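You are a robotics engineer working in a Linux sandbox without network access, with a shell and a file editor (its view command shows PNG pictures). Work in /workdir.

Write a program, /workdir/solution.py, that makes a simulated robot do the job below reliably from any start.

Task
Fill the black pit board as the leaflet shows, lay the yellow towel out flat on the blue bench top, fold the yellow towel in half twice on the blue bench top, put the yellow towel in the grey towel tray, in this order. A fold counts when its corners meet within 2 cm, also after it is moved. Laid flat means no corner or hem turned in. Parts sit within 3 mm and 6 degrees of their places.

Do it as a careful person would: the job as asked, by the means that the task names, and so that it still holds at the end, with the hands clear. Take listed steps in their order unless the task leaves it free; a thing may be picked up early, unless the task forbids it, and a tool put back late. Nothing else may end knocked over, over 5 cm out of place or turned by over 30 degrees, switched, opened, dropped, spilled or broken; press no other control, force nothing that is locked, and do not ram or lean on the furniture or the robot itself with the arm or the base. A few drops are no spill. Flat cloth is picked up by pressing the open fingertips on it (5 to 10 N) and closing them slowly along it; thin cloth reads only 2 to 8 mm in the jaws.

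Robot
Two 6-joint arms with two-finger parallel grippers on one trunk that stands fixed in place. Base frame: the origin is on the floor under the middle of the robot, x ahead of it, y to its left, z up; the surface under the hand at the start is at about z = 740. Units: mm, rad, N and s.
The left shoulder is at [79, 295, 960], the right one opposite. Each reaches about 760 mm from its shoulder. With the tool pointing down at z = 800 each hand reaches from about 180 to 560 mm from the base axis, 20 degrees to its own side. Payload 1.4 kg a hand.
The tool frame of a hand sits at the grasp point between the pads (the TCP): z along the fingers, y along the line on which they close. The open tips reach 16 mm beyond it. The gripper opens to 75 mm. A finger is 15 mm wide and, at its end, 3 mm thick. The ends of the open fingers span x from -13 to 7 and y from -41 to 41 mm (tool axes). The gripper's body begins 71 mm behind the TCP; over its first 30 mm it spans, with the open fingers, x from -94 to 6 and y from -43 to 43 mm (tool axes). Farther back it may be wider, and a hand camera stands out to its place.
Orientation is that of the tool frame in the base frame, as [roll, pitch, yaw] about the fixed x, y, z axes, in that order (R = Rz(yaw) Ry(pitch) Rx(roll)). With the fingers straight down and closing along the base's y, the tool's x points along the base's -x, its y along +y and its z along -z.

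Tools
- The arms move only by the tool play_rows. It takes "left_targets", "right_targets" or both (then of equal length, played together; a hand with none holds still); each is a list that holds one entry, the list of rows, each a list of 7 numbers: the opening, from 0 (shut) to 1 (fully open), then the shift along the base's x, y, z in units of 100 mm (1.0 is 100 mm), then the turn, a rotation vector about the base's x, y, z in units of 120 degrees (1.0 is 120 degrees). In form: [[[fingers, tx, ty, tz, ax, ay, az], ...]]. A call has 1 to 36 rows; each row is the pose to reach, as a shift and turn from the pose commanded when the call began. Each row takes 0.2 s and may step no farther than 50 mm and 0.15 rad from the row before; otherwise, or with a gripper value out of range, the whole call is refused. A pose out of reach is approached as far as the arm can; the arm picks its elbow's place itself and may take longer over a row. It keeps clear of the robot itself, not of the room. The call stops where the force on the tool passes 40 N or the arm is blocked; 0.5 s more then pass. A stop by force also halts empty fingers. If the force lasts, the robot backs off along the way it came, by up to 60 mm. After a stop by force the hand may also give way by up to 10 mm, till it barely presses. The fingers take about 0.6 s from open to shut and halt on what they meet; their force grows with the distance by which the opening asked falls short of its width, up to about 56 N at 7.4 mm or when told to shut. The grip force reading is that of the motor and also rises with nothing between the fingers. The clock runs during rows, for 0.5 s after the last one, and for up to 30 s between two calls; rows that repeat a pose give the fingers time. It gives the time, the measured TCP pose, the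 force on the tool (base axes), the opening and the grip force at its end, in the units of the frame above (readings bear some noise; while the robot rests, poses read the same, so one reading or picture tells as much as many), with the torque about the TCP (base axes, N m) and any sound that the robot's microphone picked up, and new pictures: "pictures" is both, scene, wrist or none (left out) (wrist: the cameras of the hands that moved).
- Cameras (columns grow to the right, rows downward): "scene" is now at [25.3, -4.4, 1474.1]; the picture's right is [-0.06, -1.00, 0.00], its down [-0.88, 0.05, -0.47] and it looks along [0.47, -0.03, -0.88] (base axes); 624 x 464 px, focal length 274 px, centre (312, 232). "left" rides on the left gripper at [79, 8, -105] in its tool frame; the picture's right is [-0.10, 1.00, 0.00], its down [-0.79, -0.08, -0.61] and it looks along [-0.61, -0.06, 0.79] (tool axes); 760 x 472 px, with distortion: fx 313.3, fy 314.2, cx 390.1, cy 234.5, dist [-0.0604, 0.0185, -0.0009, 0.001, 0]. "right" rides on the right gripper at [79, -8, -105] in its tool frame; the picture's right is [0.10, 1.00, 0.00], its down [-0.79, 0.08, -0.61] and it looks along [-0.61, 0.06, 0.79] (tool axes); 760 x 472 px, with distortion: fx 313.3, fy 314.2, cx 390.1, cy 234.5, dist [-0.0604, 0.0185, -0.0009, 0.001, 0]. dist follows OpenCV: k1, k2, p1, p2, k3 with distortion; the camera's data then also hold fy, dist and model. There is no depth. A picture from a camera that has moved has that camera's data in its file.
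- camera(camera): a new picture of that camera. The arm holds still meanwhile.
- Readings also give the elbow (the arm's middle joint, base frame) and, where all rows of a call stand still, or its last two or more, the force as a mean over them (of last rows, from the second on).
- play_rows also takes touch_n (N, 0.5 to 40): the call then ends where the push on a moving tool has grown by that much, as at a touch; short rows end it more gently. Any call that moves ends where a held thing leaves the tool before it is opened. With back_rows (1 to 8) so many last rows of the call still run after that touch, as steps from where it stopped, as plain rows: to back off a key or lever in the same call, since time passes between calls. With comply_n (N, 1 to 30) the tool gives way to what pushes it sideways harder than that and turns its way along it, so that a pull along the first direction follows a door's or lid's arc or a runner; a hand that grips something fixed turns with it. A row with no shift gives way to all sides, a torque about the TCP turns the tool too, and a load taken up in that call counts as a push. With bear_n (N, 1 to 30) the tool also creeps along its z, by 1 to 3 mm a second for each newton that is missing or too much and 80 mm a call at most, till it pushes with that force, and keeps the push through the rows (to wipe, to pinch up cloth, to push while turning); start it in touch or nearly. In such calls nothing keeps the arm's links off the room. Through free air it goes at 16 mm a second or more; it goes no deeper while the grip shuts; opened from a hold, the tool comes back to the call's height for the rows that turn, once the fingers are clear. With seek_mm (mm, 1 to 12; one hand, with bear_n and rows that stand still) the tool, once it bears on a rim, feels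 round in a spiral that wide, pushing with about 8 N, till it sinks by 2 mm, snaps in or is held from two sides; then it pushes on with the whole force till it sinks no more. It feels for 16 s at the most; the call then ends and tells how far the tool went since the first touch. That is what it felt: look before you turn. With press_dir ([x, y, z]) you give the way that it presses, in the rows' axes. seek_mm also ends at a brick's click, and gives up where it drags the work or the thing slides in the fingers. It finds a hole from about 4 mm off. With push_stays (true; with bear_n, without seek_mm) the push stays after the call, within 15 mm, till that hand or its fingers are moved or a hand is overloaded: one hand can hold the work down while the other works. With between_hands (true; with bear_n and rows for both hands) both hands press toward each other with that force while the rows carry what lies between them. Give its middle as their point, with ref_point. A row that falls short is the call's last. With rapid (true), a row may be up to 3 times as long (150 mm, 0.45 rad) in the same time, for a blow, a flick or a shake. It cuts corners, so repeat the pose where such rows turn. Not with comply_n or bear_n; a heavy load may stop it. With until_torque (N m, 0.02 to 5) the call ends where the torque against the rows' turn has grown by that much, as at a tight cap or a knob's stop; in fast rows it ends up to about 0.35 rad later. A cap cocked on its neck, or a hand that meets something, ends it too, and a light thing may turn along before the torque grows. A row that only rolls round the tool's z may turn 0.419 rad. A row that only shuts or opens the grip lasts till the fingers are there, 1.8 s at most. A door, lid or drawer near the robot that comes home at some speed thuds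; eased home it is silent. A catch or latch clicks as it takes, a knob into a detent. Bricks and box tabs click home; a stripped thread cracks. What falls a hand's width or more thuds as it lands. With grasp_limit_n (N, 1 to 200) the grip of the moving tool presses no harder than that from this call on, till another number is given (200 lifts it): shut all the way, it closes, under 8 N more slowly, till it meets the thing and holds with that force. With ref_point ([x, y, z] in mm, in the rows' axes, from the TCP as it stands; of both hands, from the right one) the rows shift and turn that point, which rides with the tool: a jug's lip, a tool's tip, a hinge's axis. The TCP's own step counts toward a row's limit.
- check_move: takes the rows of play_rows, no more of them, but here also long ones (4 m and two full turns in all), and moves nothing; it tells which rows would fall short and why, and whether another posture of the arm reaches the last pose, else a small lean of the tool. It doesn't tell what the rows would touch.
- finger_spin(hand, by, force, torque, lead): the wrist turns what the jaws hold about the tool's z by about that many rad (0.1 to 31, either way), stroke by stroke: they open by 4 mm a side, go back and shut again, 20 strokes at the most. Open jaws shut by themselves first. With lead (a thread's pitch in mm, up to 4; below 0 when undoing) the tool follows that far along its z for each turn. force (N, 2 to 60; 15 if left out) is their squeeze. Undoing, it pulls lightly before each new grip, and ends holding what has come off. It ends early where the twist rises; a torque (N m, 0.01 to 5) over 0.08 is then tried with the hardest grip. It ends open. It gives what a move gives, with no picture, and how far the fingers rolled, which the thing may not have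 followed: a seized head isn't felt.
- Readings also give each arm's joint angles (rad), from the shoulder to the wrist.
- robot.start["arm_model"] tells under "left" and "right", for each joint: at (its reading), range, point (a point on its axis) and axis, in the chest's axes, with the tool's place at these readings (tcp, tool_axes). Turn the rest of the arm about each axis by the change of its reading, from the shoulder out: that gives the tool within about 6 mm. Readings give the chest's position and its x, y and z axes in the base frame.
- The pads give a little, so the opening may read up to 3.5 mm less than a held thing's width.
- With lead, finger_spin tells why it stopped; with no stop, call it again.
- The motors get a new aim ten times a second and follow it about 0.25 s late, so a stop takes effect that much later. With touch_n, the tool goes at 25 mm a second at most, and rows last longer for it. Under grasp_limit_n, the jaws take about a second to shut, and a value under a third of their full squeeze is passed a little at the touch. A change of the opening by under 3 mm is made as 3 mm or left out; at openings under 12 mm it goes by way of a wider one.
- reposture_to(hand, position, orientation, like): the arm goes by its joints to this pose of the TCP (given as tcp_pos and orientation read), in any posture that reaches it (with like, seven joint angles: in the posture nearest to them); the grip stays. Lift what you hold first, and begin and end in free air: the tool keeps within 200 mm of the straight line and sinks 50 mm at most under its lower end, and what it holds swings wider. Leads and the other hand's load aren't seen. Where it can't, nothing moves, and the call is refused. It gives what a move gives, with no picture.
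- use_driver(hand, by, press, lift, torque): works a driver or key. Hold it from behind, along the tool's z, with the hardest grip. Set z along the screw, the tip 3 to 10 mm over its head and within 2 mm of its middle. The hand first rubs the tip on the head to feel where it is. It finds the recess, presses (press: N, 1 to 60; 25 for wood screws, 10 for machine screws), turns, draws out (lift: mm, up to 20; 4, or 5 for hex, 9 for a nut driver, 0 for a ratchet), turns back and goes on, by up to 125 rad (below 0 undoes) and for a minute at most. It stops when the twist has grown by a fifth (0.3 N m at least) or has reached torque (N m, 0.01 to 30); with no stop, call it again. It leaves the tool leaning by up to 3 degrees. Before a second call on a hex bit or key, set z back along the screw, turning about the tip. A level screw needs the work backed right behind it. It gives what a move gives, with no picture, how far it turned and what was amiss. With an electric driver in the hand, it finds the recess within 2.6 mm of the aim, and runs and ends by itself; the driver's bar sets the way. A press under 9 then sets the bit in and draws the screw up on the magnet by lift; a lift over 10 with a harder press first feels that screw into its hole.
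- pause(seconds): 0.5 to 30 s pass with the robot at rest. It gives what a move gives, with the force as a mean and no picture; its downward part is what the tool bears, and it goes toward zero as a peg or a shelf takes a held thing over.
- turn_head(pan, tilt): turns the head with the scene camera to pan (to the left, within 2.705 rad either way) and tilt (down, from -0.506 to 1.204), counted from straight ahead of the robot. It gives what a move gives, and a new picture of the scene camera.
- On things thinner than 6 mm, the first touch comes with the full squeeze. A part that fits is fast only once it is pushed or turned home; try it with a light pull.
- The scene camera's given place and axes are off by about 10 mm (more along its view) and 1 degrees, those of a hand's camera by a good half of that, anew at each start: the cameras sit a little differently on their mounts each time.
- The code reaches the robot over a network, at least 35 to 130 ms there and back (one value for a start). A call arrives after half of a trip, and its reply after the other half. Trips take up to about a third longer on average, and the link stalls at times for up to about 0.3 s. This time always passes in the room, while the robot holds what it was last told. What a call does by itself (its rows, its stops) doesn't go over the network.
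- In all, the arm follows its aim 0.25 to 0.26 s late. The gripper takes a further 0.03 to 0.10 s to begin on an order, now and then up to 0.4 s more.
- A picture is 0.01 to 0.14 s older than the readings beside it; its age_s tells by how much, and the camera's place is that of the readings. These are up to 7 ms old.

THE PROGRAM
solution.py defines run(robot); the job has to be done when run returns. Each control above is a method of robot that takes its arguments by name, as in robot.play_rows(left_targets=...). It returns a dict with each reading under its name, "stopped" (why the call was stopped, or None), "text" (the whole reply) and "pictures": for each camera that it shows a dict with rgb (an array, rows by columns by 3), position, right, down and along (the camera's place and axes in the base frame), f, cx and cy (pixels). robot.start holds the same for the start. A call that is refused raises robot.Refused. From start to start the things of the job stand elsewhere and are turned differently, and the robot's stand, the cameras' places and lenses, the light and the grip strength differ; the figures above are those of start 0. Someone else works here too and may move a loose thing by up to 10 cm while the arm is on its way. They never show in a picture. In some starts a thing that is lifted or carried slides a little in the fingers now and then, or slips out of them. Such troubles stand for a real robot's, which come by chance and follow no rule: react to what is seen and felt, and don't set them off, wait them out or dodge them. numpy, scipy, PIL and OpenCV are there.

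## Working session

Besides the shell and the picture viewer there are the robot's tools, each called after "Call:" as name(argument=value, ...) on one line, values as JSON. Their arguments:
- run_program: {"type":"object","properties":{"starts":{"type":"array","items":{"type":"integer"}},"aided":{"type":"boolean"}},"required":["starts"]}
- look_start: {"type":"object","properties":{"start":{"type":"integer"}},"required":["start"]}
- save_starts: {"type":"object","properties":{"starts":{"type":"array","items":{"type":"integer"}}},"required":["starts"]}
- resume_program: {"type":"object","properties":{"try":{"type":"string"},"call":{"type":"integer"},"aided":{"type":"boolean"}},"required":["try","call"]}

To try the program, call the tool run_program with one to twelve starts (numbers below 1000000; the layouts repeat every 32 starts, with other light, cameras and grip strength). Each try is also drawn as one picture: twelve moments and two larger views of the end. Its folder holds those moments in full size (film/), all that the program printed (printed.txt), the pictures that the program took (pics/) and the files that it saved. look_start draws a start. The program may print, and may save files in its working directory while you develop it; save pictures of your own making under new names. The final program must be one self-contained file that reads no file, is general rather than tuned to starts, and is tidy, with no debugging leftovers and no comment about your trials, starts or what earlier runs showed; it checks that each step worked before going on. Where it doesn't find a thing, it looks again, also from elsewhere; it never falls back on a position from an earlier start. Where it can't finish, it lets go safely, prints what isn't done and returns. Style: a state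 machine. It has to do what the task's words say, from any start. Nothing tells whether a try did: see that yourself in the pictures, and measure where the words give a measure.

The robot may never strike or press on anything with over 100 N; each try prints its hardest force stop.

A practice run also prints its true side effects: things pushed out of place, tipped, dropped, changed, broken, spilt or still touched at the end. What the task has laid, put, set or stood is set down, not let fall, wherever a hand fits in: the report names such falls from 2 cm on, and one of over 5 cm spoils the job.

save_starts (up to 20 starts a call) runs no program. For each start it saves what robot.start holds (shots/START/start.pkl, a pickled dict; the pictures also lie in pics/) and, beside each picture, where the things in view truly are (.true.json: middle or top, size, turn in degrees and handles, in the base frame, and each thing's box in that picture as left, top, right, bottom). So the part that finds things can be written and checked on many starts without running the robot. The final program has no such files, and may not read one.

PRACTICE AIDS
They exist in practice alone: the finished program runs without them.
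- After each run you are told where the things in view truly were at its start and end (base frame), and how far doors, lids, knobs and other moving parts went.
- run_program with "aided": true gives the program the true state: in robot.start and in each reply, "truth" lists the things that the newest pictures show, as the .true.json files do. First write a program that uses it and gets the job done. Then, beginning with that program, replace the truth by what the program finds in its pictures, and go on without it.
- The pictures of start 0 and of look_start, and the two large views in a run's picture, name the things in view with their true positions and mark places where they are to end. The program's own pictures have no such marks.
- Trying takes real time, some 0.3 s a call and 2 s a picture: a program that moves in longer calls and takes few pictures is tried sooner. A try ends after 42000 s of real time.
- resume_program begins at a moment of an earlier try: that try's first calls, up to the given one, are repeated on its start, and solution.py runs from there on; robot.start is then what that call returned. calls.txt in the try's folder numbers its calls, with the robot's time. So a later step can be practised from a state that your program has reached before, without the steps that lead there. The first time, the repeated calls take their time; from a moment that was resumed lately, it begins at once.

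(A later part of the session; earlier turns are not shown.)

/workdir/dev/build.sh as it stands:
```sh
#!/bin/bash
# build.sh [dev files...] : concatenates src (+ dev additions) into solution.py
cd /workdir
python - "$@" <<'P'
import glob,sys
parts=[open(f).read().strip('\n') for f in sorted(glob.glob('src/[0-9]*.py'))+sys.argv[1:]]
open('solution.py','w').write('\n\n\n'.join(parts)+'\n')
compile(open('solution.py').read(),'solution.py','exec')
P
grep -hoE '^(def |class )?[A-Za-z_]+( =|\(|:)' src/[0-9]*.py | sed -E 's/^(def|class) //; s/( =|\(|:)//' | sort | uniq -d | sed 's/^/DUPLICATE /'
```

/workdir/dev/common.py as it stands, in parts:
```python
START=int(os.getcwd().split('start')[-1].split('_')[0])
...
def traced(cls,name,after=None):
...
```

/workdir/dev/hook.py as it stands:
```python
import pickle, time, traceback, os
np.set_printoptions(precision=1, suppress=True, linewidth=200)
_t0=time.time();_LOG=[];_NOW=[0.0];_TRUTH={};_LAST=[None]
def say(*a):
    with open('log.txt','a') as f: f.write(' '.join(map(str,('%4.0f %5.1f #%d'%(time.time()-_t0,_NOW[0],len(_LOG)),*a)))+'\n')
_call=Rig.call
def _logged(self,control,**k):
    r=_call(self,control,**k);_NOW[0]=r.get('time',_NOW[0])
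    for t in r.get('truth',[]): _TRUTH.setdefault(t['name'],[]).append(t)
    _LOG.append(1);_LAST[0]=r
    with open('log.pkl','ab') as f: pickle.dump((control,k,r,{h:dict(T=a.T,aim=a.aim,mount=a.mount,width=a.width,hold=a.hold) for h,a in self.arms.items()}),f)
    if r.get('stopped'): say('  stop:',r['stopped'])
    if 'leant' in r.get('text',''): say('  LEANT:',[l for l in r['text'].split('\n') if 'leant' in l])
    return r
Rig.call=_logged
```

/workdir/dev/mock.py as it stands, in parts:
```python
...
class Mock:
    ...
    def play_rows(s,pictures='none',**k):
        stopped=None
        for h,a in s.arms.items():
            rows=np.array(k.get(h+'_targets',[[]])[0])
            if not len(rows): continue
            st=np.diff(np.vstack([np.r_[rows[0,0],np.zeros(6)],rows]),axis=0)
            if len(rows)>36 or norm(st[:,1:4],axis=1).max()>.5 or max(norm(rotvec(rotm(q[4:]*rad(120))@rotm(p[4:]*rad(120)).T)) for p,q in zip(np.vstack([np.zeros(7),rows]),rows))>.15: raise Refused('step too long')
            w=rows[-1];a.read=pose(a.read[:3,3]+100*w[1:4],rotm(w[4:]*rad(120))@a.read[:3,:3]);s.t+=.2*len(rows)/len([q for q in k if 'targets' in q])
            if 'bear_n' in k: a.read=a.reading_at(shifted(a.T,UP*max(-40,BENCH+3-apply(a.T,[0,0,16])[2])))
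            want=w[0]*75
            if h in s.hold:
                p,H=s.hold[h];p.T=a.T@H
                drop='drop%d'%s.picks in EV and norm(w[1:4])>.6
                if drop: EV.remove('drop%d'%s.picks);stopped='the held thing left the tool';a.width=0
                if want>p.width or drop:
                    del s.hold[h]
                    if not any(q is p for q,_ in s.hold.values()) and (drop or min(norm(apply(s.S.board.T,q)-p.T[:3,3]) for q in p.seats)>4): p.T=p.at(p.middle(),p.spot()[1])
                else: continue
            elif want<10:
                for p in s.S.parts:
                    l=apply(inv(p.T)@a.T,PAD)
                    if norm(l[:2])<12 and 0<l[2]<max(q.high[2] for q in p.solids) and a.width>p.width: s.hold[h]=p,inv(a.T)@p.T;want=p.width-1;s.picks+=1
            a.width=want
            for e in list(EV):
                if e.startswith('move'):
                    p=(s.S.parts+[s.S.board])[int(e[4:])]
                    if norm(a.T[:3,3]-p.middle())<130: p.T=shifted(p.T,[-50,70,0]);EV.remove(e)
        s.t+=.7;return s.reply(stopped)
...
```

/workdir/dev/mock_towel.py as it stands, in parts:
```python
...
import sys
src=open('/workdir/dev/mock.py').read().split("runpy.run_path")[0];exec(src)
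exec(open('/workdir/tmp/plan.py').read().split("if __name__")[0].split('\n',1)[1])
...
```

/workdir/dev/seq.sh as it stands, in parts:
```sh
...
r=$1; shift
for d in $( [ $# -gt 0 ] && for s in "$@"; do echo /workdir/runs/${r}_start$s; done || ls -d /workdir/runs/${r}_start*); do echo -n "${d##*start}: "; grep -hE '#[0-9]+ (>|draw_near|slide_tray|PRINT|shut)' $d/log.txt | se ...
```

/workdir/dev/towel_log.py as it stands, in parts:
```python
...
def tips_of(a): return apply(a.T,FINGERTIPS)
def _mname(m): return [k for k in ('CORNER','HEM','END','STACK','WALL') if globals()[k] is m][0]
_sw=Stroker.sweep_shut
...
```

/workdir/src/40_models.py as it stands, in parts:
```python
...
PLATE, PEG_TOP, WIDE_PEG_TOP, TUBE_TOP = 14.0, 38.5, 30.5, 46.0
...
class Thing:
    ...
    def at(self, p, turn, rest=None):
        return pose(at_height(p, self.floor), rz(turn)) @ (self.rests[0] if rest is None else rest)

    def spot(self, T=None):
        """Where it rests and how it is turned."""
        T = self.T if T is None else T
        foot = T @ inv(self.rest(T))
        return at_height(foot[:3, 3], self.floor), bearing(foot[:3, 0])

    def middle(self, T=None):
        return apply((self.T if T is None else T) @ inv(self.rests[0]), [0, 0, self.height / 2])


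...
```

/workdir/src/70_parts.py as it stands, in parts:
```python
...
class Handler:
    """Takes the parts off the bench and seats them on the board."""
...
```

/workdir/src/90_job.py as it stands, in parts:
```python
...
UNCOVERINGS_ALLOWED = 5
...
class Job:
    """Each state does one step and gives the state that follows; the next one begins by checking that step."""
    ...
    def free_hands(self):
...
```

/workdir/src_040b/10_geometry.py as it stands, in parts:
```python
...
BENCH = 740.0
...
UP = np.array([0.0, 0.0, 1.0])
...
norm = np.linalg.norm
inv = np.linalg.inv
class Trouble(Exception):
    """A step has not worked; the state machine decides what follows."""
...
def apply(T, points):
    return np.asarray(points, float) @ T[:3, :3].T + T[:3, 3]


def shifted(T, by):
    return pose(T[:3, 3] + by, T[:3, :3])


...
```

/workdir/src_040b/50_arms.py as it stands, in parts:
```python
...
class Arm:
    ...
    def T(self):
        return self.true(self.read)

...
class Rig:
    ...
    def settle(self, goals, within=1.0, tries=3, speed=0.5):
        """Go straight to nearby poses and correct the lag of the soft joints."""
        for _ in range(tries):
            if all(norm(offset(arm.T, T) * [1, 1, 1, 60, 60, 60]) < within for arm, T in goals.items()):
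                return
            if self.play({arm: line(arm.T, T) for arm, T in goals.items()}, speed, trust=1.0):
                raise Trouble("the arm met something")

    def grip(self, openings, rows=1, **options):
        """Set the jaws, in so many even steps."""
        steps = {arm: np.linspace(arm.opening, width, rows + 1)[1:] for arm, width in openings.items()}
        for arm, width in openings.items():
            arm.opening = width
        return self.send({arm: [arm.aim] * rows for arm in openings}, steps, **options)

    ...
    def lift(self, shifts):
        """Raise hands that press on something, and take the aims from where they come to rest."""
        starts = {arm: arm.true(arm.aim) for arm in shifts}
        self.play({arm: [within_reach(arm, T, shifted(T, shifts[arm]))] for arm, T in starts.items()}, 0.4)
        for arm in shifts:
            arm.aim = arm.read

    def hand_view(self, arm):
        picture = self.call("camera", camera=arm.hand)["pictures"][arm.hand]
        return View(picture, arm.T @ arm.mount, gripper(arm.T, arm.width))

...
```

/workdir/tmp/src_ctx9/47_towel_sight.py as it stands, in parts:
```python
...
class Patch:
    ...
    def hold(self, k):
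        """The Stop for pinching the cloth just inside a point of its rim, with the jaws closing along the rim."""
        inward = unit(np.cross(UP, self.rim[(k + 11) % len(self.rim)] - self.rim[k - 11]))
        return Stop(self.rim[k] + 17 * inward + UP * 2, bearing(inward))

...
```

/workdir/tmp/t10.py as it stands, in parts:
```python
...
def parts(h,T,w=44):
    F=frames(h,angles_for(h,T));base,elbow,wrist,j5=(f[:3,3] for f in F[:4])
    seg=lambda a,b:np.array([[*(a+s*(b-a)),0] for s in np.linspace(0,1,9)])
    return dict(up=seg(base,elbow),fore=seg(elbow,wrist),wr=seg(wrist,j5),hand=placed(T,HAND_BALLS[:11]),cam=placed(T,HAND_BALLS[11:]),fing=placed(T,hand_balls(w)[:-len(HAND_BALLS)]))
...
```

```bash
cd /workdir; cp dev/short.py dev/short40.py; cat > dev/short.py <<'E'
DROP={460:(0,(-45,-2,35)),463:(2,None),466:(4,(45,0,30)),469:(6,None),471:(3,(7,-5,38)),472:(5,(12,-20,55))}
SPOIL={476:1,479:1,453:1,463:2}
STROKES_ALLOWED,SETBACKS_ALLOWED=(17 if START in SPOIL else 12),10
if START in DROP: UNCOVERINGS_ALLOWED=1
_lower=Handler.lower
def _drop(H,arm,goal):
    k,where=DROP.get(START,(None,None));p=arm.held
    if k is not None and p is H.scene.parts[k]:
        del DROP[START]
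        if where:
            base=apply(inv(H.scene.board.T),goal@arm.hold@[0,0,0,1][:3] if 0 else (goal@arm.hold)[:3,3]);to=np.array(where,float)+[0,0,PLATE]
            if k in(3,5): to[:2]+=base[:2]
            H.rig.settle({arm:shifted(goal,UP*45)},tries=1);H.rig.settle({arm:shifted(goal,H.scene.board.T[:3,:3]@(to-base))},tries=1)
        H.rig.grip({arm:p.width+12},grasp_limit_n=200);H.rig.lift({arm:UP*(p.clear if isinstance(p,Pen) else 30)});H.rig.grip({arm:0});H.rig.hand_view(arm)
        raise Trouble('DROPPED')
    return _lower(H,arm,goal)
Handler.lower=_drop
def _where(H,r,p):
    B=H.scene.board.T
    return p.name,'seat' if p.seat is not None else None if p.T is None else (p.floor,apply(inv(B),p.middle()).round(),round(p.T[2,2],1)),[(apply(inv(B),t['centre']).round(),t['tilt']) for t in _LAST[0].get('truth',[]) if t['name'].endswith(p.name)]
traced(Handler,'search_board',_where);traced(Spreader,'shake_out')
_give=Job.give_up
def _skip(J):
    if J.stage==J.find_part and J.part:
        say('SKIPPED',J.part.name);J.free_hands();J.scene.parts.remove(J.part);J.setbacks=J.mover.misses=0;return J.find_part
    return _give(J)
_skip.__name__='give_up';Job.give_up=_skip
_see=Job.see_towel
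def _spoil(J):
    r=_see(J)
    if SPOIL.get(START)==J.folds: del SPOIL[START];say('SPOIL');return J.shake_out
    return r
_spoil.__name__='see_towel';Job.see_towel=_spoil
E
sed -i 's/goal@arm.hold@\[0,0,0,1\]\[:3\] if 0 else //' dev/short.py
sed -i "s/('CORNER','HEM','END','STACK','WALL')/('CORNER','TIP','HEM','END','STACK','WALL')/" dev/towel_log.py
dev/build.sh dev/hook.py dev/common.py dev/towel_log.py dev/short.py
# mock: let dropped parts rest on the plate
python - <<'E'
s=open('/workdir/dev/mock.py').read()
old="p.T=p.at(p.middle(),p.spot()[1])"
new="(setattr(p,'floor',BENCH+PLATE*bool((abs(apply(inv(s.S.board.T),p.middle())[:2])<[118,74]).all())),setattr(p,'T',p.at(p.middle(),p.spot()[1])))"
if old in s:
    s=s.replace(old,new).replace("                    del s.hold[h]\n","                    del s.hold[h]\n                    for q in p.seats:\n                        l=apply(inv(s.S.board.T),p.T[:3,3])-q\n                        if norm(l[:2])<2.5 and l[2]<45: p.T=shifted(p.T,-UP*l[2])\n")
    open('/workdir/dev/mock.py','w').write(s)
E
(timeout 560 python dev/mock.py 460 > tmp/m1.txt 2>&1 & timeout 560 python dev/mock.py 463 > tmp/m2.txt 2>&1; wait); tail -n 5 tmp/m1.txt tmp/m2.txt; for s in 460 463; do grep -vE "sight_seat|lower" tmp/mock_start$s/log.txt | sed 's/np.float64//g; s/array//g' | cut -c1-150 | head -24; done
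```

```text
==> tmp/m1.txt <==
Setback: DROPPED.
Not done: the towel is not folded twice; the towel is not in the tray, or the tray is not back in its place.
sim time 517 pictures 112 [np.float64(0.3), np.float64(0.1), np.float64(0.1), np.float64(0.2), np.float64(0.4), np.float64(0.5), np.float64(0.1), np.float64(0.7)]

==> tmp/m2.txt <==
Setback: a pinch has not taken the layers it should.
Setback: a pinch has not taken the layers it should.
Setback: a pinch has not taken the layers it should.
Not done: the towel is not folded twice; the towel is not in the tray, or the tray is not back in its place.
sim time 516 pictures 123 [np.float64(0.0), np.float64(0.1), np.float64(0.1), np.float64(0.1), np.float64(0.2), np.float64(1.1), np.float64(1.1), np.float64(1.1)]
   7   4.4 #7 get_ready 
  22  36.8 #31 calib right [9.8, 22.2, 11.8, 1.2, 1.1, 1.0, 1.5] [ 4.6  2.3 -5.7] [579.5 306.4 740. ] []
  31  56.3 #44 calib left [0.3, 0.4, 0.4, 0.5, 0.7, 0.4] [0.7 4.  0.6] [579.5 306.4 740. ] []
  32  63.1 #47 locate ('red wheel nut', (([404., 252., 750.]), (1.0)), {})
  35  69.3 #54 pick l w35.0 hold [ 3.9  0.  24.6] tilt -20.0
  45  79.3 #66 seat TROUBLE DROPPED
  45  79.3 #66 seat_part TROUBLE DROPPED
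  45  79.3 #66 PRINT Setback: DROPPED. 
  46  82.1 #69 find_board (([579.5, 306.5, 740. ]), 1.7112954306912036)
  48  83.4 #71 search_board ('red wheel nut', (754.0, ([-45.,  -2.,  24.]), (1.0)), [])
  52  86.7 #73 recover 
  53  90.2 #75 locate ('red wheel nut', (([588., 262., 764.]), (1.0)), {})
  55  97.0 #82 pick l w35.0 hold [ 4.  -0.  24.6] tilt -20.0
  64 108.0 #94 seat ('red wheel nut', '', (1.0), [('red', (1.0))])
  66 111.7 #96 locate ('red wheel nut', (([310., 536., 750.]), (1.0)), {})
  67 119.9 #103 pick l w35.0 hold [ 6.9  0.  24. ] tilt -30.0
  79 132.5 #115 seat ('red wheel nut', '', (1.0), [('red', (1.0)), ('red', (1.0))])
  82 134.8 #117 locate ('blue wheel nut', (([394., 166., 750.]), (1.0)), {})
  83 143.2 #124 pick l w35.0 hold [ 6.9  0.  24. ] tilt -30.1
  89 155.8 #136 seat ('blue wheel nut', '', (1.0), [('red', None), ('red', (1.0)), ('blu', (1.0))])
  90 158.1 #138 locate ('blue wheel nut', (([394., 480., 750.]), (1.0)), {})
  93 164.3 #145 pick l w35.0 hold [ 1.1 -0.  24.2] tilt -10.0
 100 174.5 #157 seat ('blue wheel nut', '', (0.99), [('red', None), ('red', None), ('blu', (0.91)), ('blu', (1.0))])
 101 177.4 #159 locate ('socket', (([307., 346., 761.]), (1.0)), {})
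   7   4.4 #7 get_ready 
  21  38.7 #29 calib right [3.5, 17.5, 10.4, 2.8, 0.9, 0.8, 1.3] [ 4.2  5.2 -0.7] [529.9 271.2 740. ] []
  32  61.2 #42 calib left [0.2, 0.2, 0.2, 0.1, 0.2, 0.4] [ 1.5  5.2 -0.2] [529.9 271.2 740. ] []
  34  67.4 #45 locate ('red wheel nut', (([341., 151., 750.]), (1.0)), {})
  39  74.4 #52 pick l w35.0 hold [ 4.  -0.  24.6] tilt -20.0
  48  84.8 #64 seat ('red wheel nut', '', (1.0), [('red', (1.0))])
  50  87.5 #66 locate ('red wheel nut', (([269., 440., 749.]), (1.0)), {})
  53  95.5 #73 pick l w35.0 hold [ 1.1  0.  24.2] tilt -10.0
  59 106.3 #85 seat ('red wheel nut', '', (1.0), [('red', (1.0)), ('red', (1.0))])
  64 109.2 #87 locate ('blue wheel nut', (([274., 329., 750.]), (1.0)), {})
  65 118.4 #94 pick l w35.0 hold [ 6.9 -0.  24. ] tilt -30.0
  73 126.6 #104 seat TROUBLE DROPPED
  73 126.6 #104 seat_part TROUBLE DROPPED
  73 126.6 #104 PRINT Setback: DROPPED. 
  74 129.6 #107 find_board (([530.1, 271.3, 740. ]), 1.1863571410191747)
  82 133.2 #111 search_board ('blue wheel nut', 'seat', [])
  86 136.3 #113 recover 
  88 140.0 #115 locate ('blue wheel nut', (([428.,  71., 750.]), (1.0)), {})
  90 146.2 #122 pick l w35.0 hold [ 1.1 -0.  24.2] tilt -10.0
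  96 157.0 #134 seat ('blue wheel nut', '', (1.0), [('red', None), ('red', None), ('blu', (0.93)), ('blu', (1.0))])
  98 159.9 #136 locate ('socket', (([279., 245., 761.]), (1.0)), {})
 101 168.7 #143 pick l w31.0 hold [11.6 -0.  45.5] tilt -19.9
 107 178.4 #154 seat ('socket', '', (0.99), [('red', (1.0)), ('red', None), ('blu', (0.77)), ('blu', (0.97)), ('soc', (1.0))])
 109 181.9 #156 locate ('valve tool', (([ 293., -202.,  746.]), (0.0)), {})
```

```bash
cd /workdir; ls src dev | head -60; wc -l src/* solution.py; cat dev/short.py; cat dev/build.sh
```

```text
dev:
build.sh
common.py
corner_stats.py
crops.py
dry.py
ex1.py
ex10.py
ex11.py
ex2.py
ex3.py
ex4.py
ex5.py
ex6.py
ex7.py
ex8.py
ex9.py
fake.py
heads.py
hook.py
kin0.py
lab.py
lab_fold.py
lib.py
mock.py
mock_towel.py
mont.py
pics.py
pinches.py
queue.txt
seq.sh
short.py
short40.py
show.sh
state.py
states.py
story.py
sub.py
tips.py
tl.sh
towel_log.py
towel_story.py
variant.py

src:
10_geometry.py
20_kinematics.py
30_vision.py
40_models.py
45_finding.py
47_towel_sight.py
50_arms.py
60_moving.py
70_parts.py
75_strokes.py
80_towel.py
90_job.py
   109 src/10_geometry.py
    52 src/20_kinematics.py
   257 src/30_vision.py
   207 src/40_models.py
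   263 src/45_finding.py
   115 src/47_towel_sight.py
   256 src/50_arms.py
   229 src/60_moving.py
   484 src/70_parts.py
   241 src/75_strokes.py
   351 src/80_towel.py
   238 src/90_job.py
  2963 solution.py
  5765 total
DROP={460:(0,(-45,-2,35)),463:(2,None),466:(4,(45,0,30)),469:(6,None),471:(3,(7,-5,38)),472:(5,(12,-20,55))}
SPOIL={476:1,479:1,453:1,463:2}
STROKES_ALLOWED,SETBACKS_ALLOWED=(17 if START in SPOIL else 12),10
if START in DROP: UNCOVERINGS_ALLOWED=1
_lower=Handler.lower
def _drop(H,arm,goal):
    k,where=DROP.get(START,(None,None));p=arm.held
    if k is not None and p is H.scene.parts[k]:
        del DROP[START]
        if where:
            base=apply(inv(H.scene.board.T),(goal@arm.hold)[:3,3]);to=np.array(where,float)+[0,0,PLATE]
            if k in(3,5): to[:2]+=base[:2]
            H.rig.settle({arm:shifted(goal,UP*45)},tries=1);H.rig.settle({arm:shifted(goal,H.scene.board.T[:3,:3]@(to-base))},tries=1)
        H.rig.grip({arm:p.width+12},grasp_limit_n=200);H.rig.lift({arm:UP*(p.clear if isinstance(p,Pen) else 30)});H.rig.grip({arm:0});H.rig.hand_view(arm)
        raise Trouble('DROPPED')
    return _lower(H,arm,goal)
Handler.lower=_drop
def _where(H,r,p):
    B=H.scene.board.T
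    return p.name,'seat' if p.seat is not None else None if p.T is None else (p.floor,apply(inv(B),p.middle()).round(),round(p.T[2,2],1)),[(apply(inv(B),t['centre']).round(),t['tilt']) for t in _LAST[0].get('truth',[]) if t['name'].endswith(p.name)]
traced(Handler,'search_board',_where);traced(Spreader,'shake_out')
_give=Job.give_up
def _skip(J):
    if J.stage==J.find_part and J.part:
        say('SKIPPED',J.part.name);J.free_hands();J.scene.parts.remove(J.part);J.setbacks=J.mover.misses=0;return J.find_part
    return _give(J)
_skip.__name__='give_up';Job.give_up=_skip
_see=Job.see_towel
def _spoil(J):
    r=_see(J)
    if SPOIL.get(START)==J.folds: del SPOIL[START];say('SPOIL');return J.shake_out
    return r
_spoil.__name__='see_towel';Job.see_towel=_spoil
#!/bin/bash
# build.sh [dev files...] : concatenates src (+ dev additions) into solution.py
cd /workdir
python - "$@" <<'P'
import glob,sys
parts=[open(f).read().strip('\n') for f in sorted(glob.glob('src/[0-9]*.py'))+sys.argv[1:]]
open('solution.py','w').write('\n\n\n'.join(parts)+'\n')
compile(open('solution.py').read(),'solution.py','exec')
P
grep -hoE '^(def |class )?[A-Za-z_]+( =|\(|:)' src/[0-9]*.py | sed -E 's/^(def|class) //; s/( =|\(|:)//' | sort | uniq -d | sed 's/^/DUPLICATE /'
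```

```bash
cd /workdir; cat dev/mock_towel.py; cat src/90_job.py
```

```text
"""mock_towel.py START: smoke test of the towel states with a scripted towel (needs the logged build)"""
import sys
src=open('/workdir/dev/mock.py').read().split("runpy.run_path")[0];exec(src)
exec(open('/workdir/tmp/plan.py').read().split("if __name__")[0].split('\n',1)[1])
G={};exec(compile(open('/workdir/solution.py').read(),'solution.py','exec'),G)
J=G['Job'](m);S=J.scene;W=full(START_%32).scene
for n in('bench','board','tray','leaflet'): getattr(S,n).T=getattr(W,n).T
for p,q in zip(S.parts,W.parts): p.seat=q.seat
def flat(q): return G['Patch'](np.vstack([q[k]+np.outer(np.linspace(0,1,150,endpoint=False),q[(k+1)%4]-q[k]) for k in range(4)]))
p,t,pk,T=max([h for k,h in H.items() if k%32==START_%32],key=lambda h:h[2]);cur=[G['Patch'].seen(G['View'](p,T),*S.bounds())];wid=[4]
G['Patch'].seen=staticmethod(lambda *a,**k:cur[0])
J.survey=lambda:(J.mover.park(),S.find_towel(None),S.note_tray(S.tray.T));S.note_tray(S.tray.T)
pr=m.play_rows
def play(**k):
    r=pr(**k)
    for h,a in m.arms.items(): a.width=max(a.width,wid[0]);r[h+'_gripper_width']=a.width
    return r
m.play_rows=play
d0=G['Stroker'].displacement;G['Stroker'].displacement=lambda s,a,p:(d0(s,a,p)[0]*0,0)
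def after(o,n,f,pre=None):
    g=getattr(o,n)
    def h(*a):
        if pre: pre(*a)
        r=g(*a);f(r,*a);return r
    setattr(o,n,h)
def setq(q): cur[0]=flat(q)
after(J.spreader,'slide_tray',lambda r,s:setattr(S.tray,'T',shifted(S.tray.T,s)))
after(J.spreader,'spread',lambda r,f,pl:r and setq(square(*pl[1:])));after(J.spreader,'draw_near',lambda r,pl:setq(square(*pl[1:],280)))
after(J.folder,'fold',lambda *a:wid.__setitem__(0,7),lambda st:setq(st))
def half(r,paths,m):
    s=cur[0].quad()
    if m is G['END']: wid[0]=10;setq(np.where(np.array([1,0,0,1])[:,None]>0,s,(s+s[[1,0,3,2]])/2))
    if m is G['STACK']: setq(square(*S.tray.spot(),150))
after(J.stroker,'lay',half)
J.check_board=lambda:J.finish;J.stage=J.see_towel;J.run()
# ---------------------------------------------------------------- the job as a state machine

SETBACKS_ALLOWED = 16
STROKES_ALLOWED = 30
UNCOVERINGS_ALLOWED = 5
MISHAPS = (Trouble, ArithmeticError, LookupError, ValueError, cv2.error)


class Job:
    """Each state does one step and gives the state that follows; the next one begins by checking that step."""

    def __init__(self, robot):
        self.rig, self.scene = Rig(robot), Scene()
        self.mover = Mover(self.rig, self.scene)
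        self.handler, self.stroker = Handler(self.mover), Stroker(self.mover)
        self.folder = Folder(self.stroker)
        self.spreader = Spreader(self.folder)
        self.arms = self.rig.arms
        self.stage = self.get_ready
        self.setbacks = self.uncoverings = self.strokes = self.drawings = self.folds = 0
        self.part = self.place = None
        self.stowed = False

    def run(self):
        state = self.stage
        while state:
            try:
                state = state()
            except MISHAPS as mishap:
                print(f"Setback: {mishap}.")
                self.setbacks += 1
                self.mover.misses += 1
                state = self.recover if self.setbacks <= SETBACKS_ALLOWED else self.give_up

    def must_find(self, view, thing):
        fit = self.scene.find(view, thing, least=0.5)
        if not fit:
            raise Trouble(f"the {thing.name} is not to be seen")
        return fit.T

    def survey(self):
        """Look at all things from the head."""
        self.mover.park()
        scene, view = self.scene, self.rig.head_view()
        if scene.board.T is None:
            scene.board.T = self.must_find(view, scene.board)
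        else:
            seen = scene.find(view, scene.board, scene.board.spot()[0], least=0.5)
            if seen and norm(seen.T[:2, 3] - scene.board.T[:2, 3]) > 10:
                scene.board.T = seen.T
        scene.find_leaflet(view)
        scene.find_towel(view)
        scene.note_tray(self.must_find(view, scene.tray))
        loose = [part for part in scene.parts if part.seat is None]
        scene.glimpse(view, [part for part in loose if part.T is None or not part.is_on_plate()])

    def align_head(self):
        """Correct the head camera's pose by the bench top and the robot's deck."""
        self.rig.head_error = np.eye(4)
        view = self.rig.head_view()
        self.rig.head_error = inv(view.T) @ self.scene.find_bench(view)

    def get_ready(self):
        self.mover.park()
        self.rig.call("turn_head", pan=0.06 * math.sin(-2 * self.setbacks), tilt=1.05 - 0.02 * (self.setbacks % 3))
        for arm in self.arms.values():
            find_mount(self.rig, arm)
        self.scene.board.T = None
        self.align_head()
        self.survey()
        return self.calibrate_arms

    def calibrate_arms(self):
        board, tray = self.scene.board, self.scene.tray
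        for hand, views in (("right", ((tray, 4), (board, 4))), ("left", ((board, 6),))):
            arm = self.arms[hand]
            calibrate(arm, [seen for thing, count in views for seen in sightings(self.mover, arm, thing, count)])
            self.mover.travel(arm, parked(hand), rest=0)
        self.stage = self.find_part
        return self.stage

    def find_part(self):
        self.part = next((part for part in self.scene.parts if part.seat is None), None)
        if not self.part:
            return self.check_board
        found = self.handler.locate(self.part, self.handler.picker(self.part))
        if (not found or self.handler.is_covered(self.part)) and self.uncoverings < UNCOVERINGS_ALLOWED:
            return self.uncover_part
        if not found:
            return self.give_up
        return self.right_part if self.part.has_fallen() else self.seat_part

    def right_part(self):
        self.handler.set_upright(self.part)
        return self.find_part

    def uncover_part(self):
        self.uncoverings += 1
        self.spreader.uncover(self.part, self.uncoverings)
        self.survey()
        return self.find_part

    def seat_part(self):
        self.handler.seat(self.handler.fetch(self.part))
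        self.mover.misses = 0
        return self.find_part

    def check_board(self):
        for part in self.handler.astray(self.scene.seated()):
            part.seat = None
            self.handler.search_board(part)
        if len(self.scene.seated()) < len(self.scene.parts):
            self.stage = self.find_part
            raise Trouble("a part is not in its place")
        self.stage = self.finish if self.stowed else self.see_towel
        return self.stage

    def see_towel(self):
        """Check the last step by the towel's shape, and choose the next."""
        self.survey()
        towel = self.scene.towel
        if not towel:
            raise Trouble("the towel is not to be seen")
        self.strokes += 1
        if self.strokes > STROKES_ALLOWED:
            return self.give_up
        if self.folds == 2 and lies_in(self.scene.tray, towel) and is_stack(towel, slack=12):
            return self.put_tray_back
        if self.folds == 2 and is_stack(towel):
            return self.stow
        if self.folds == 1 and is_strip(towel):
            return self.fold_again
        if self.folds or self.strokes % 6 == 0 and towel.area < 0.62 * SHEET**2:
            return self.shake_out
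        flat = is_flat(towel, slack=7 * (self.drawings > 1))
        return self.fold if flat and self.folder.scheme(towel.quad()) else self.lay_out

    def has_room(self):
        """Tells whether a place is free for spreading the towel; if not, the tray is pushed out of the way."""
        if self.place and self.spreader.is_free(self.place):
            return True
        self.place, shift = self.spreader.make_room()
        if shift.any():
            self.spreader.slide_tray(shift)
        return not shift.any()

    def shake_out(self):
        """Begin afresh with a towel that lies in layers."""
        if self.has_room():
            self.folds = self.drawings = 0
            self.spreader.shake_out(self.place)
        return self.see_towel

    def lay_out(self):
        """Draw the towel out towards the robot. Where that leaves the held hem tucked in, change ends first."""
        if self.has_room():
            tucked = self.drawings > (self.scene.towel.area > 0.955 * SHEET**2)
            if self.spreader.spread(REVERSING if tucked else DRAWING_OUT, self.place):
                self.drawings = 0 if tucked else self.drawings + 1
            else:
                self.spreader.draw_near(self.place)
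                self.drawings = 0
        return self.see_towel

    def fold(self):
        self.folder.fold(self.folder.scheme(self.scene.towel.quad())[1])
        self.folds, self.drawings = 1, 0
        return self.see_towel

    def fold_again(self):
        route = self.folder.second_fold(self.scene.towel.quad())
        if not route:
            return self.shake_out
        self.stroker.lay(self.stroker.pinch(route, END), END)
        self.folds = 2
        return self.see_towel

    def stow(self):
        stack = self.scene.towel.quad()
        shift = self.spreader.make_way(stack)
        if shift is None:
            return self.shake_out
        if shift.any():
            self.spreader.slide_tray(shift)
        else:
            paths = self.stroker.pinch(self.folder.stowing(stack), STACK)
            self.scene.tray_touched = True
            self.stroker.lay(paths, STACK)
        return self.see_towel

    def put_tray_back(self):
        if norm(self.scene.way_home()) > 20:
            self.spreader.slide_tray(self.scene.way_home())
            return self.see_towel
        self.stowed = True
        return self.check_board

    def finish(self):
        self.mover.park()
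        print("The board is filled, and the folded towel lies in the tray.")

    def recover(self):
        """Put down what the hands hold, look at everything anew and take up the stage again."""
        self.free_hands()
        if self.stage == self.find_part and self.part and self.part.seat is None:
            self.handler.search_board(self.part)
        if self.stage not in (self.get_ready, self.see_towel):
            self.survey()
        return self.stage

    def free_hands(self):
        self.stroker.set_down()
        for arm in self.arms.values():
            if arm.held and arm.width < arm.held.width - 5:
                arm.held.T, arm.held = arm.T @ arm.hold, None
        holding = [arm for arm in self.arms.values() if arm.held]
        if len(holding) == 2:
            self.rig.grip({holding[0]: holding[0].width + 2 * PLAY}, grasp_limit_n=200)
            holding.pop(0).held = None
        for arm in holding:
            self.handler.put_aside(arm)
        self.rig.grip({arm: 50 for arm in self.arms.values()}, grasp_limit_n=200)

    def give_up(self):
        """Let go safely and tell what is left."""
        for step in (self.free_hands, self.mover.park):
            try:
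                step()
            except MISHAPS as mishap:
                print(f"Could not get clear: {mishap}.")
        undone = [f"the {part.name} is not on the board" for part in self.scene.parts if part.seat is None]
        undone += ["the towel is not folded twice"] * (self.folds < 2)
        undone += ["the towel is not in the tray, or the tray is not back in its place"] * (not self.stowed)
        print(f"Not done: {'; '.join(undone or ['the last check'])}.")


def run(robot):
    Job(robot).run()
```

```bash
cd /workdir; dev/build.sh dev/hook.py dev/common.py dev/towel_log.py dev/short.py; mkdir -p tmp/m; cd tmp/m; (timeout 500 python /workdir/dev/mock_towel.py 476 2>&1 | cut -c1-170 | tail -40)
```

```text
Setback: a pinch has not taken the layers it should.
Setback: a pinch has not taken the layers it should.
Setback: a pinch has not taken the layers it should.
Setback: a pinch has not taken the layers it should.
Setback: a pinch has not taken the layers it should.
Setback: a pinch has not taken the layers it should.
Setback: a pinch has not taken the layers it should.
Not done: the towel is not folded twice; the towel is not in the tray, or the tray is not back in its place.
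```

```bash
cd /workdir; cat src/75_strokes.py
```

```text
# ---------------------------------------------------------------- strokes: pinching the cloth and carrying it

PINCH_LEANS = {-30: 0, -15: 0, 0: 0, 15: 0, 25: 0, 35: 0.2, 42: 1.2}  # the wrist yields when it presses aslant
CARRY_STYLES = np.array(list(itertools.product(range(-60, 61, 12), (*PINCH_LEANS, 52, 65), range(-45, 46, 15))))
WITHDRAWAL = pose([0, 0, -45])
EMPTY = 1.0  # jaws that read less than this hold nothing

Stop = collections.namedtuple("Stop", "point heading roll", defaults=(0.0,))
Route = collections.namedtuple("Route", "cost paths")


class Manner(typing.NamedTuple):
    """How to make a stroke. Between its first two stops the jaws close on the bench. Angles are in degrees."""

    openings: tuple  # at these two stops
    rolls: tuple  # likewise
    lean: float
    bite: tuple  # the least and the most that the jaws may read with the right layers between them
    release: float  # the opening for letting go
    free: bool = False  # whether the hand may turn and tilt as suits the arm, once it holds


def tips_at(point, heading, lean, roll=0.0):
    """The tool pose that has the foremost edge of the fingertips at a point."""
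    turn = rz(heading) @ rx(roll) @ ry(math.pi - lean)
    return pose(point, turn) @ pose([-6.5 * np.clip(lean / rad(15), -0.85, 1), 0, -16.2])


def skid(arm, T):
    """How far the fingertips slide outwards when they bear on the bench, because the joints are soft."""
    return 3.0 * give_of(arm.hand, arm.angles_at(T)) * [1, 1, 0]


def scoop(edge, outward, manner):
    """The first two stops for taking an edge: one finger pins the cloth, the other sweeps it up from outside."""

    def half_span(opening, roll):
        return opening / 2 * (UP * math.sin(roll) - outward * math.cos(roll))

    jaws = list(zip(manner.openings, np.radians(manner.rolls)))
    pin = edge + 8 * outward + UP + 2 * half_span(*jaws[0])
    return [Stop(pin - half_span(opening, roll), bearing(outward) - math.pi / 2, -roll) for opening, roll in jaws]


def cheapest(routes):
    return min(filter(None, routes), key=lambda route: route[0], default=None)


def part_of(paths, first, last=None):
    return {arm: path[first:last] for arm, path in paths.items()}


class Ground:
    """A map of how far each spot of the bench top lies from things, from the edges and from the head's blind zone."""

    CELL, LOW = 3.0, np.array([100.0, -900.0])

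    def __init__(self, scene, things):
        x, y = np.mgrid[0:300, 0:600] * self.CELL + self.LOW[:, None, None]
        low, high = scene.bounds()
        free = ((x > max(low[0] - 6, 180)) & (x < high[0]) & (y > low[1]) & (y < high[1])).astype(np.uint8)
        for solids, T in things:
            cells = self.cells(apply(T, np.vstack([solid.points for solid in solids])))
            cv2.fillConvexPoly(free, cv2.convexHull(cells[:, ::-1].astype(np.int32)), 0)
        self.map = self.CELL * (cv2.distanceTransform(free, cv2.DIST_L2, 5) - cv2.distanceTransform(1 - free, cv2.DIST_L2, 5))

    def cells(self, points):
        return np.clip(((points[..., :2] - self.LOW) / self.CELL).round().astype(int), 0, [299, 599])

    def room(self, middles, turn, length, width):
        """The least clearance round rectangles whose length lies along a direction."""
        share = np.linspace(-0.5, 0.5, 16)
        rim = np.array([(s * length, e * width, 0) for a in share for b in (-0.5, 0.5) for s, e in ((a, b), (b, a))])
        cells = self.cells(np.asarray(middles)[..., None, :] + rim @ rz(turn).T)
        return self.map[cells[..., 0], cells[..., 1]].min(-1)


class Stroker:
    """Finds hand poses for the stops of a stroke, and makes the stroke."""

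    def __init__(self, mover):
        self.mover, self.rig, self.scene, self.arms = mover, mover.rig, mover.scene, mover.arms
        self.pinching, self.doubted = {}, None

    def route(self, arm, stops, manner, mate=None, but=()):
        """The cheapest Route of an arm through some stops, clear of the other arm's balls at each; or None."""
        clearance = self.mover.room(arm, self.scene.heap, *but, other=False)

        def pose_at(k, style):
            point, heading, roll = stops[k]
            roll = roll * math.copysign(1, 90 - style[0]) + rad(style[2])
            return tips_at(point, heading + rad(style[0]), rad(style[1]), roll)

        def awkwardness(style, first, last):
            cost = 0.0
            if any(strain(arm, pose_at(k, style)) == math.inf for k in range(first, last + 1)):
                return math.inf
            for k in range(first, last + 1):
                T, width = pose_at(k, style), manner.release if k else manner.openings[0]
                poses = [T] + [shifted(T, UP * 45)] * (k == 0) + [T @ WITHDRAWAL] * (k == len(stops) - 1)
                apart = gap_between(arm.balls(T, width), mate[k]) - ARMS_APART if mate else math.inf
                room = min(apart, *(clearance(P, width, True) for P in poses))
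                cost += (max(strain(arm, P) for P in poses) + crowding(room - 5)) / (3 if k else 1)
            return cost

        def styles_for(side):
            fixed = 2 if manner.free else len(stops)
            leans = [(c + 0.03 * abs(lean - manner.lean), np.array([side, lean, 0])) for lean, c in PINCH_LEANS.items()]
            leans = [(c + self.mover.whim(pose_at(0, style)), style) for c, style in leans]
            best = least_costly(leans, lambda choice: awkwardness(choice[1], 0, fixed - 1))
            if not best:
                return None
            cost, styles = best[0], [best[1]] * fixed
            options = CARRY_STYLES + [side, 0, 0]
            for k in range(fixed, len(stops)):
                changes = (norm(options - styles[-1], axis=1) / 70) ** 2
                twists = (norm(options - styles[0], axis=1) / 55) ** 2 * (k / len(stops)) ** 4
                best = least_costly(zip(changes + twists, options), lambda choice: awkwardness(choice[1], k, k))
                if not best:
                    return None
                cost, styles = cost + best[0], styles + [best[1]]
            return cost, styles

        best = cheapest(map(styles_for, (0, 180)))
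        return best and Route(best[0], {arm: [pose_at(k, style) for k, style in enumerate(best[1])]})

    def plan(self, strokes, manner, but=()):
        """The cheapest Route for one or two arms, each with some (cost, stops) to choose from; or None."""
        whole, mate = Route(0.0, {}), None
        for arm, choices in strokes.items():
            best = None
            for cost, stops in sorted(choices, key=lambda choice: choice[0]):
                route = (not best or cost < best.cost) and self.route(arm, stops, manner, mate, but)
                best = cheapest([best, route and Route(cost + route.cost, route.paths)])
            if not best:
                return None
            whole = Route(whole.cost + best.cost, whole.paths | best.paths)
            mate = [arm.balls(T, manner.openings[0]) for T in best.paths[arm]]
        return whole

    def solo(self, choices, manner, but=()):
        """The cheapest Route for either arm alone, or None."""
        return cheapest(self.plan({arm: choices}, manner, but) for arm in self.arms.values())

    def displacement(self, arm, point, reach=60):
        """How far the towel's rim round a point lies from where the head saw it, by the hand's picture; or None."""
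        view, slack, cell = self.rig.hand_view(arm), 10, 2.5
        plan = Plan(view, point - reach, point + reach, BENCH + 4, cell)
        free = unhidden(view, view.things + gripper(self.mover.other(arm).T, self.mover.other(arm).width))
        valid = ((plan.of(free) > 0.5) & plan.seen).astype(np.float32)
        seen = plan.of(yellow(view).astype(np.float32)) > 0.5
        expected = np.zeros(np.array(valid.shape) + 2 * slack, np.float32)
        cells = (self.scene.towel.rim[:, :2] - plan.low) / cell + slack
        cv2.fillPoly(expected, [(cells[:, ::-1] * 16).round().astype(np.int32)], 1, shift=4)
        wrong = cv2.matchTemplate(expected, valid * (1 - 2 * seen).astype(np.float32), cv2.TM_CCORR) + (valid * seen).sum()
        shifts = -cell * (np.moveaxis(np.indices(wrong.shape), 0, 2) - slack)
        k = np.unravel_index((wrong + 0.1 * (shifts**2).sum(2)).argmin(), wrong.shape)
        return np.r_[shifts[k], 0], wrong[k] / (valid.sum() + 100)

    def approach(self, goals, manner):
        """Bring the open fingertips to just over their places, and see that the towel still lies there.

        The head has the last word where it sees the towel unchanged after a doubt.
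        """
        middle = self.scene.towel.middle
        for k, (arm, T) in enumerate(goals.items()):
            arm.opening = manner.openings[0]
            self.mover.travel(arm, shifted(T, UP * 45), margin=18, but=(self.scene.heap,), alone=k == 0)
        for arm, T in goals.items():
            shift, mismatch = self.displacement(arm, T[:3, 3])
            if (norm(shift) > 20 or mismatch > 0.25) and (self.doubted is None or norm(self.doubted - middle) > 5):
                self.doubted = middle
                raise Trouble("the towel is not where it was seen")
        for height in (20, 11):
            self.rig.settle({arm: shifted(T, UP * height) for arm, T in goals.items()}, tries=1)

    def sweep_shut(self, paths, manner):
        """Close the jaws on the bench from the first pose of each path to the second, and then shut them."""
        rows = {}
        for arm, (start, end, *_) in paths.items():
            lag = arm.true(arm.aim)[:3, 3] - start[:3, 3]
            shifts = lag - np.outer([0.4, 0.8, 1, 1, 1, 1, 1], skid(arm, start))
            rows[arm] = [arm.reading_at(shifted(T, shift)) for T, shift in zip(line(start, end, 7), shifts)]
            arm.opening = manner.openings[1]
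        widths = np.linspace(*manner.openings, 8)[1:]
        self.rig.send(rows, {arm: widths for arm in paths}, bear_n=5, press_dir=[0, 0, -1])
        self.rig.grip({arm: 0 for arm in paths}, bear_n=5, press_dir=[0, 0, -1])

    def pinch(self, route, manner):
        """Take the towel at the start of a Route and raise it a little; gives the rest of its paths."""
        if not route:
            raise Trouble("the towel is out of reach")
        paths = route.paths
        self.approach({arm: path[0] for arm, path in paths.items()}, manner)
        self.pinching = paths
        self.rig.press(paths, 5, 5)
        self.sweep_shut(paths, manner)
        bitten = all(manner.bite[0] < arm.width < manner.bite[1] for arm in paths)
        self.rig.lift({arm: UP * 35 + skid(arm, path[0]) for arm, path in paths.items()})
        if not bitten or any(arm.width < EMPTY for arm in paths):
            self.release(manner.openings[0])
            raise Trouble("a pinch has not taken the layers it should")
        return part_of(paths, 2)

    def carry(self, paths, speed=0.4, rest=0):
        """Follow paths in step, by straight lines."""
        lines = {arm: [T for A, B in zip([arm.T] + path, path) for T in line(A, B, 4)] for arm, path in paths.items()}
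        if self.rig.play(lines, speed, rest, trust=0.7) or any(arm.width < EMPTY for arm in paths):
            raise Trouble("the towel has slipped or caught on something")

    def lay(self, paths, manner):
        """Carry the cloth to just the place where the paths end, and let it go."""
        self.carry(paths)
        self.rig.settle({arm: path[-1] for arm, path in paths.items()}, tries=1, speed=0.3)
        self.release(manner.release)

    def trail(self, route, manner):
        """Make a stroke whose end need not be exact."""
        self.carry(self.pinch(route, manner), 0.5)
        self.release(manner.release)

    def set_down(self):
        """End a stroke that went wrong: at its end if the cloth has slipped, else back where it began."""
        if self.pinching:
            passed = max(np.argmin([strides(arm.T, T) for T in path]) for arm, path in self.pinching.items())
            way = 1 if any(arm.width < EMPTY for arm in self.pinching) else -1
            paths = {arm: [shifted(T, UP * 10) for T in path[passed::way]] for arm, path in self.pinching.items()}
            try:
                self.rig.play(paths, 0.4, trust=1.0)
            finally:
                self.release(40)

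    def release(self, opening):
        """Open the jaws and draw the fingers out of the cloth."""
        arms, self.pinching = self.pinching, {}
        self.rig.grip({arm: opening for arm in arms}, 2)
        paths = {}
        for arm in arms:
            free = within_reach(arm, arm.T, shifted(arm.T @ WITHDRAWAL, UP * 5))
            paths[arm] = line(arm.T, free, 4) + line(free, within_reach(arm, free, shifted(free, UP * 40)), 4)
        self.rig.play(paths, 0.3, trust=1.0)
```

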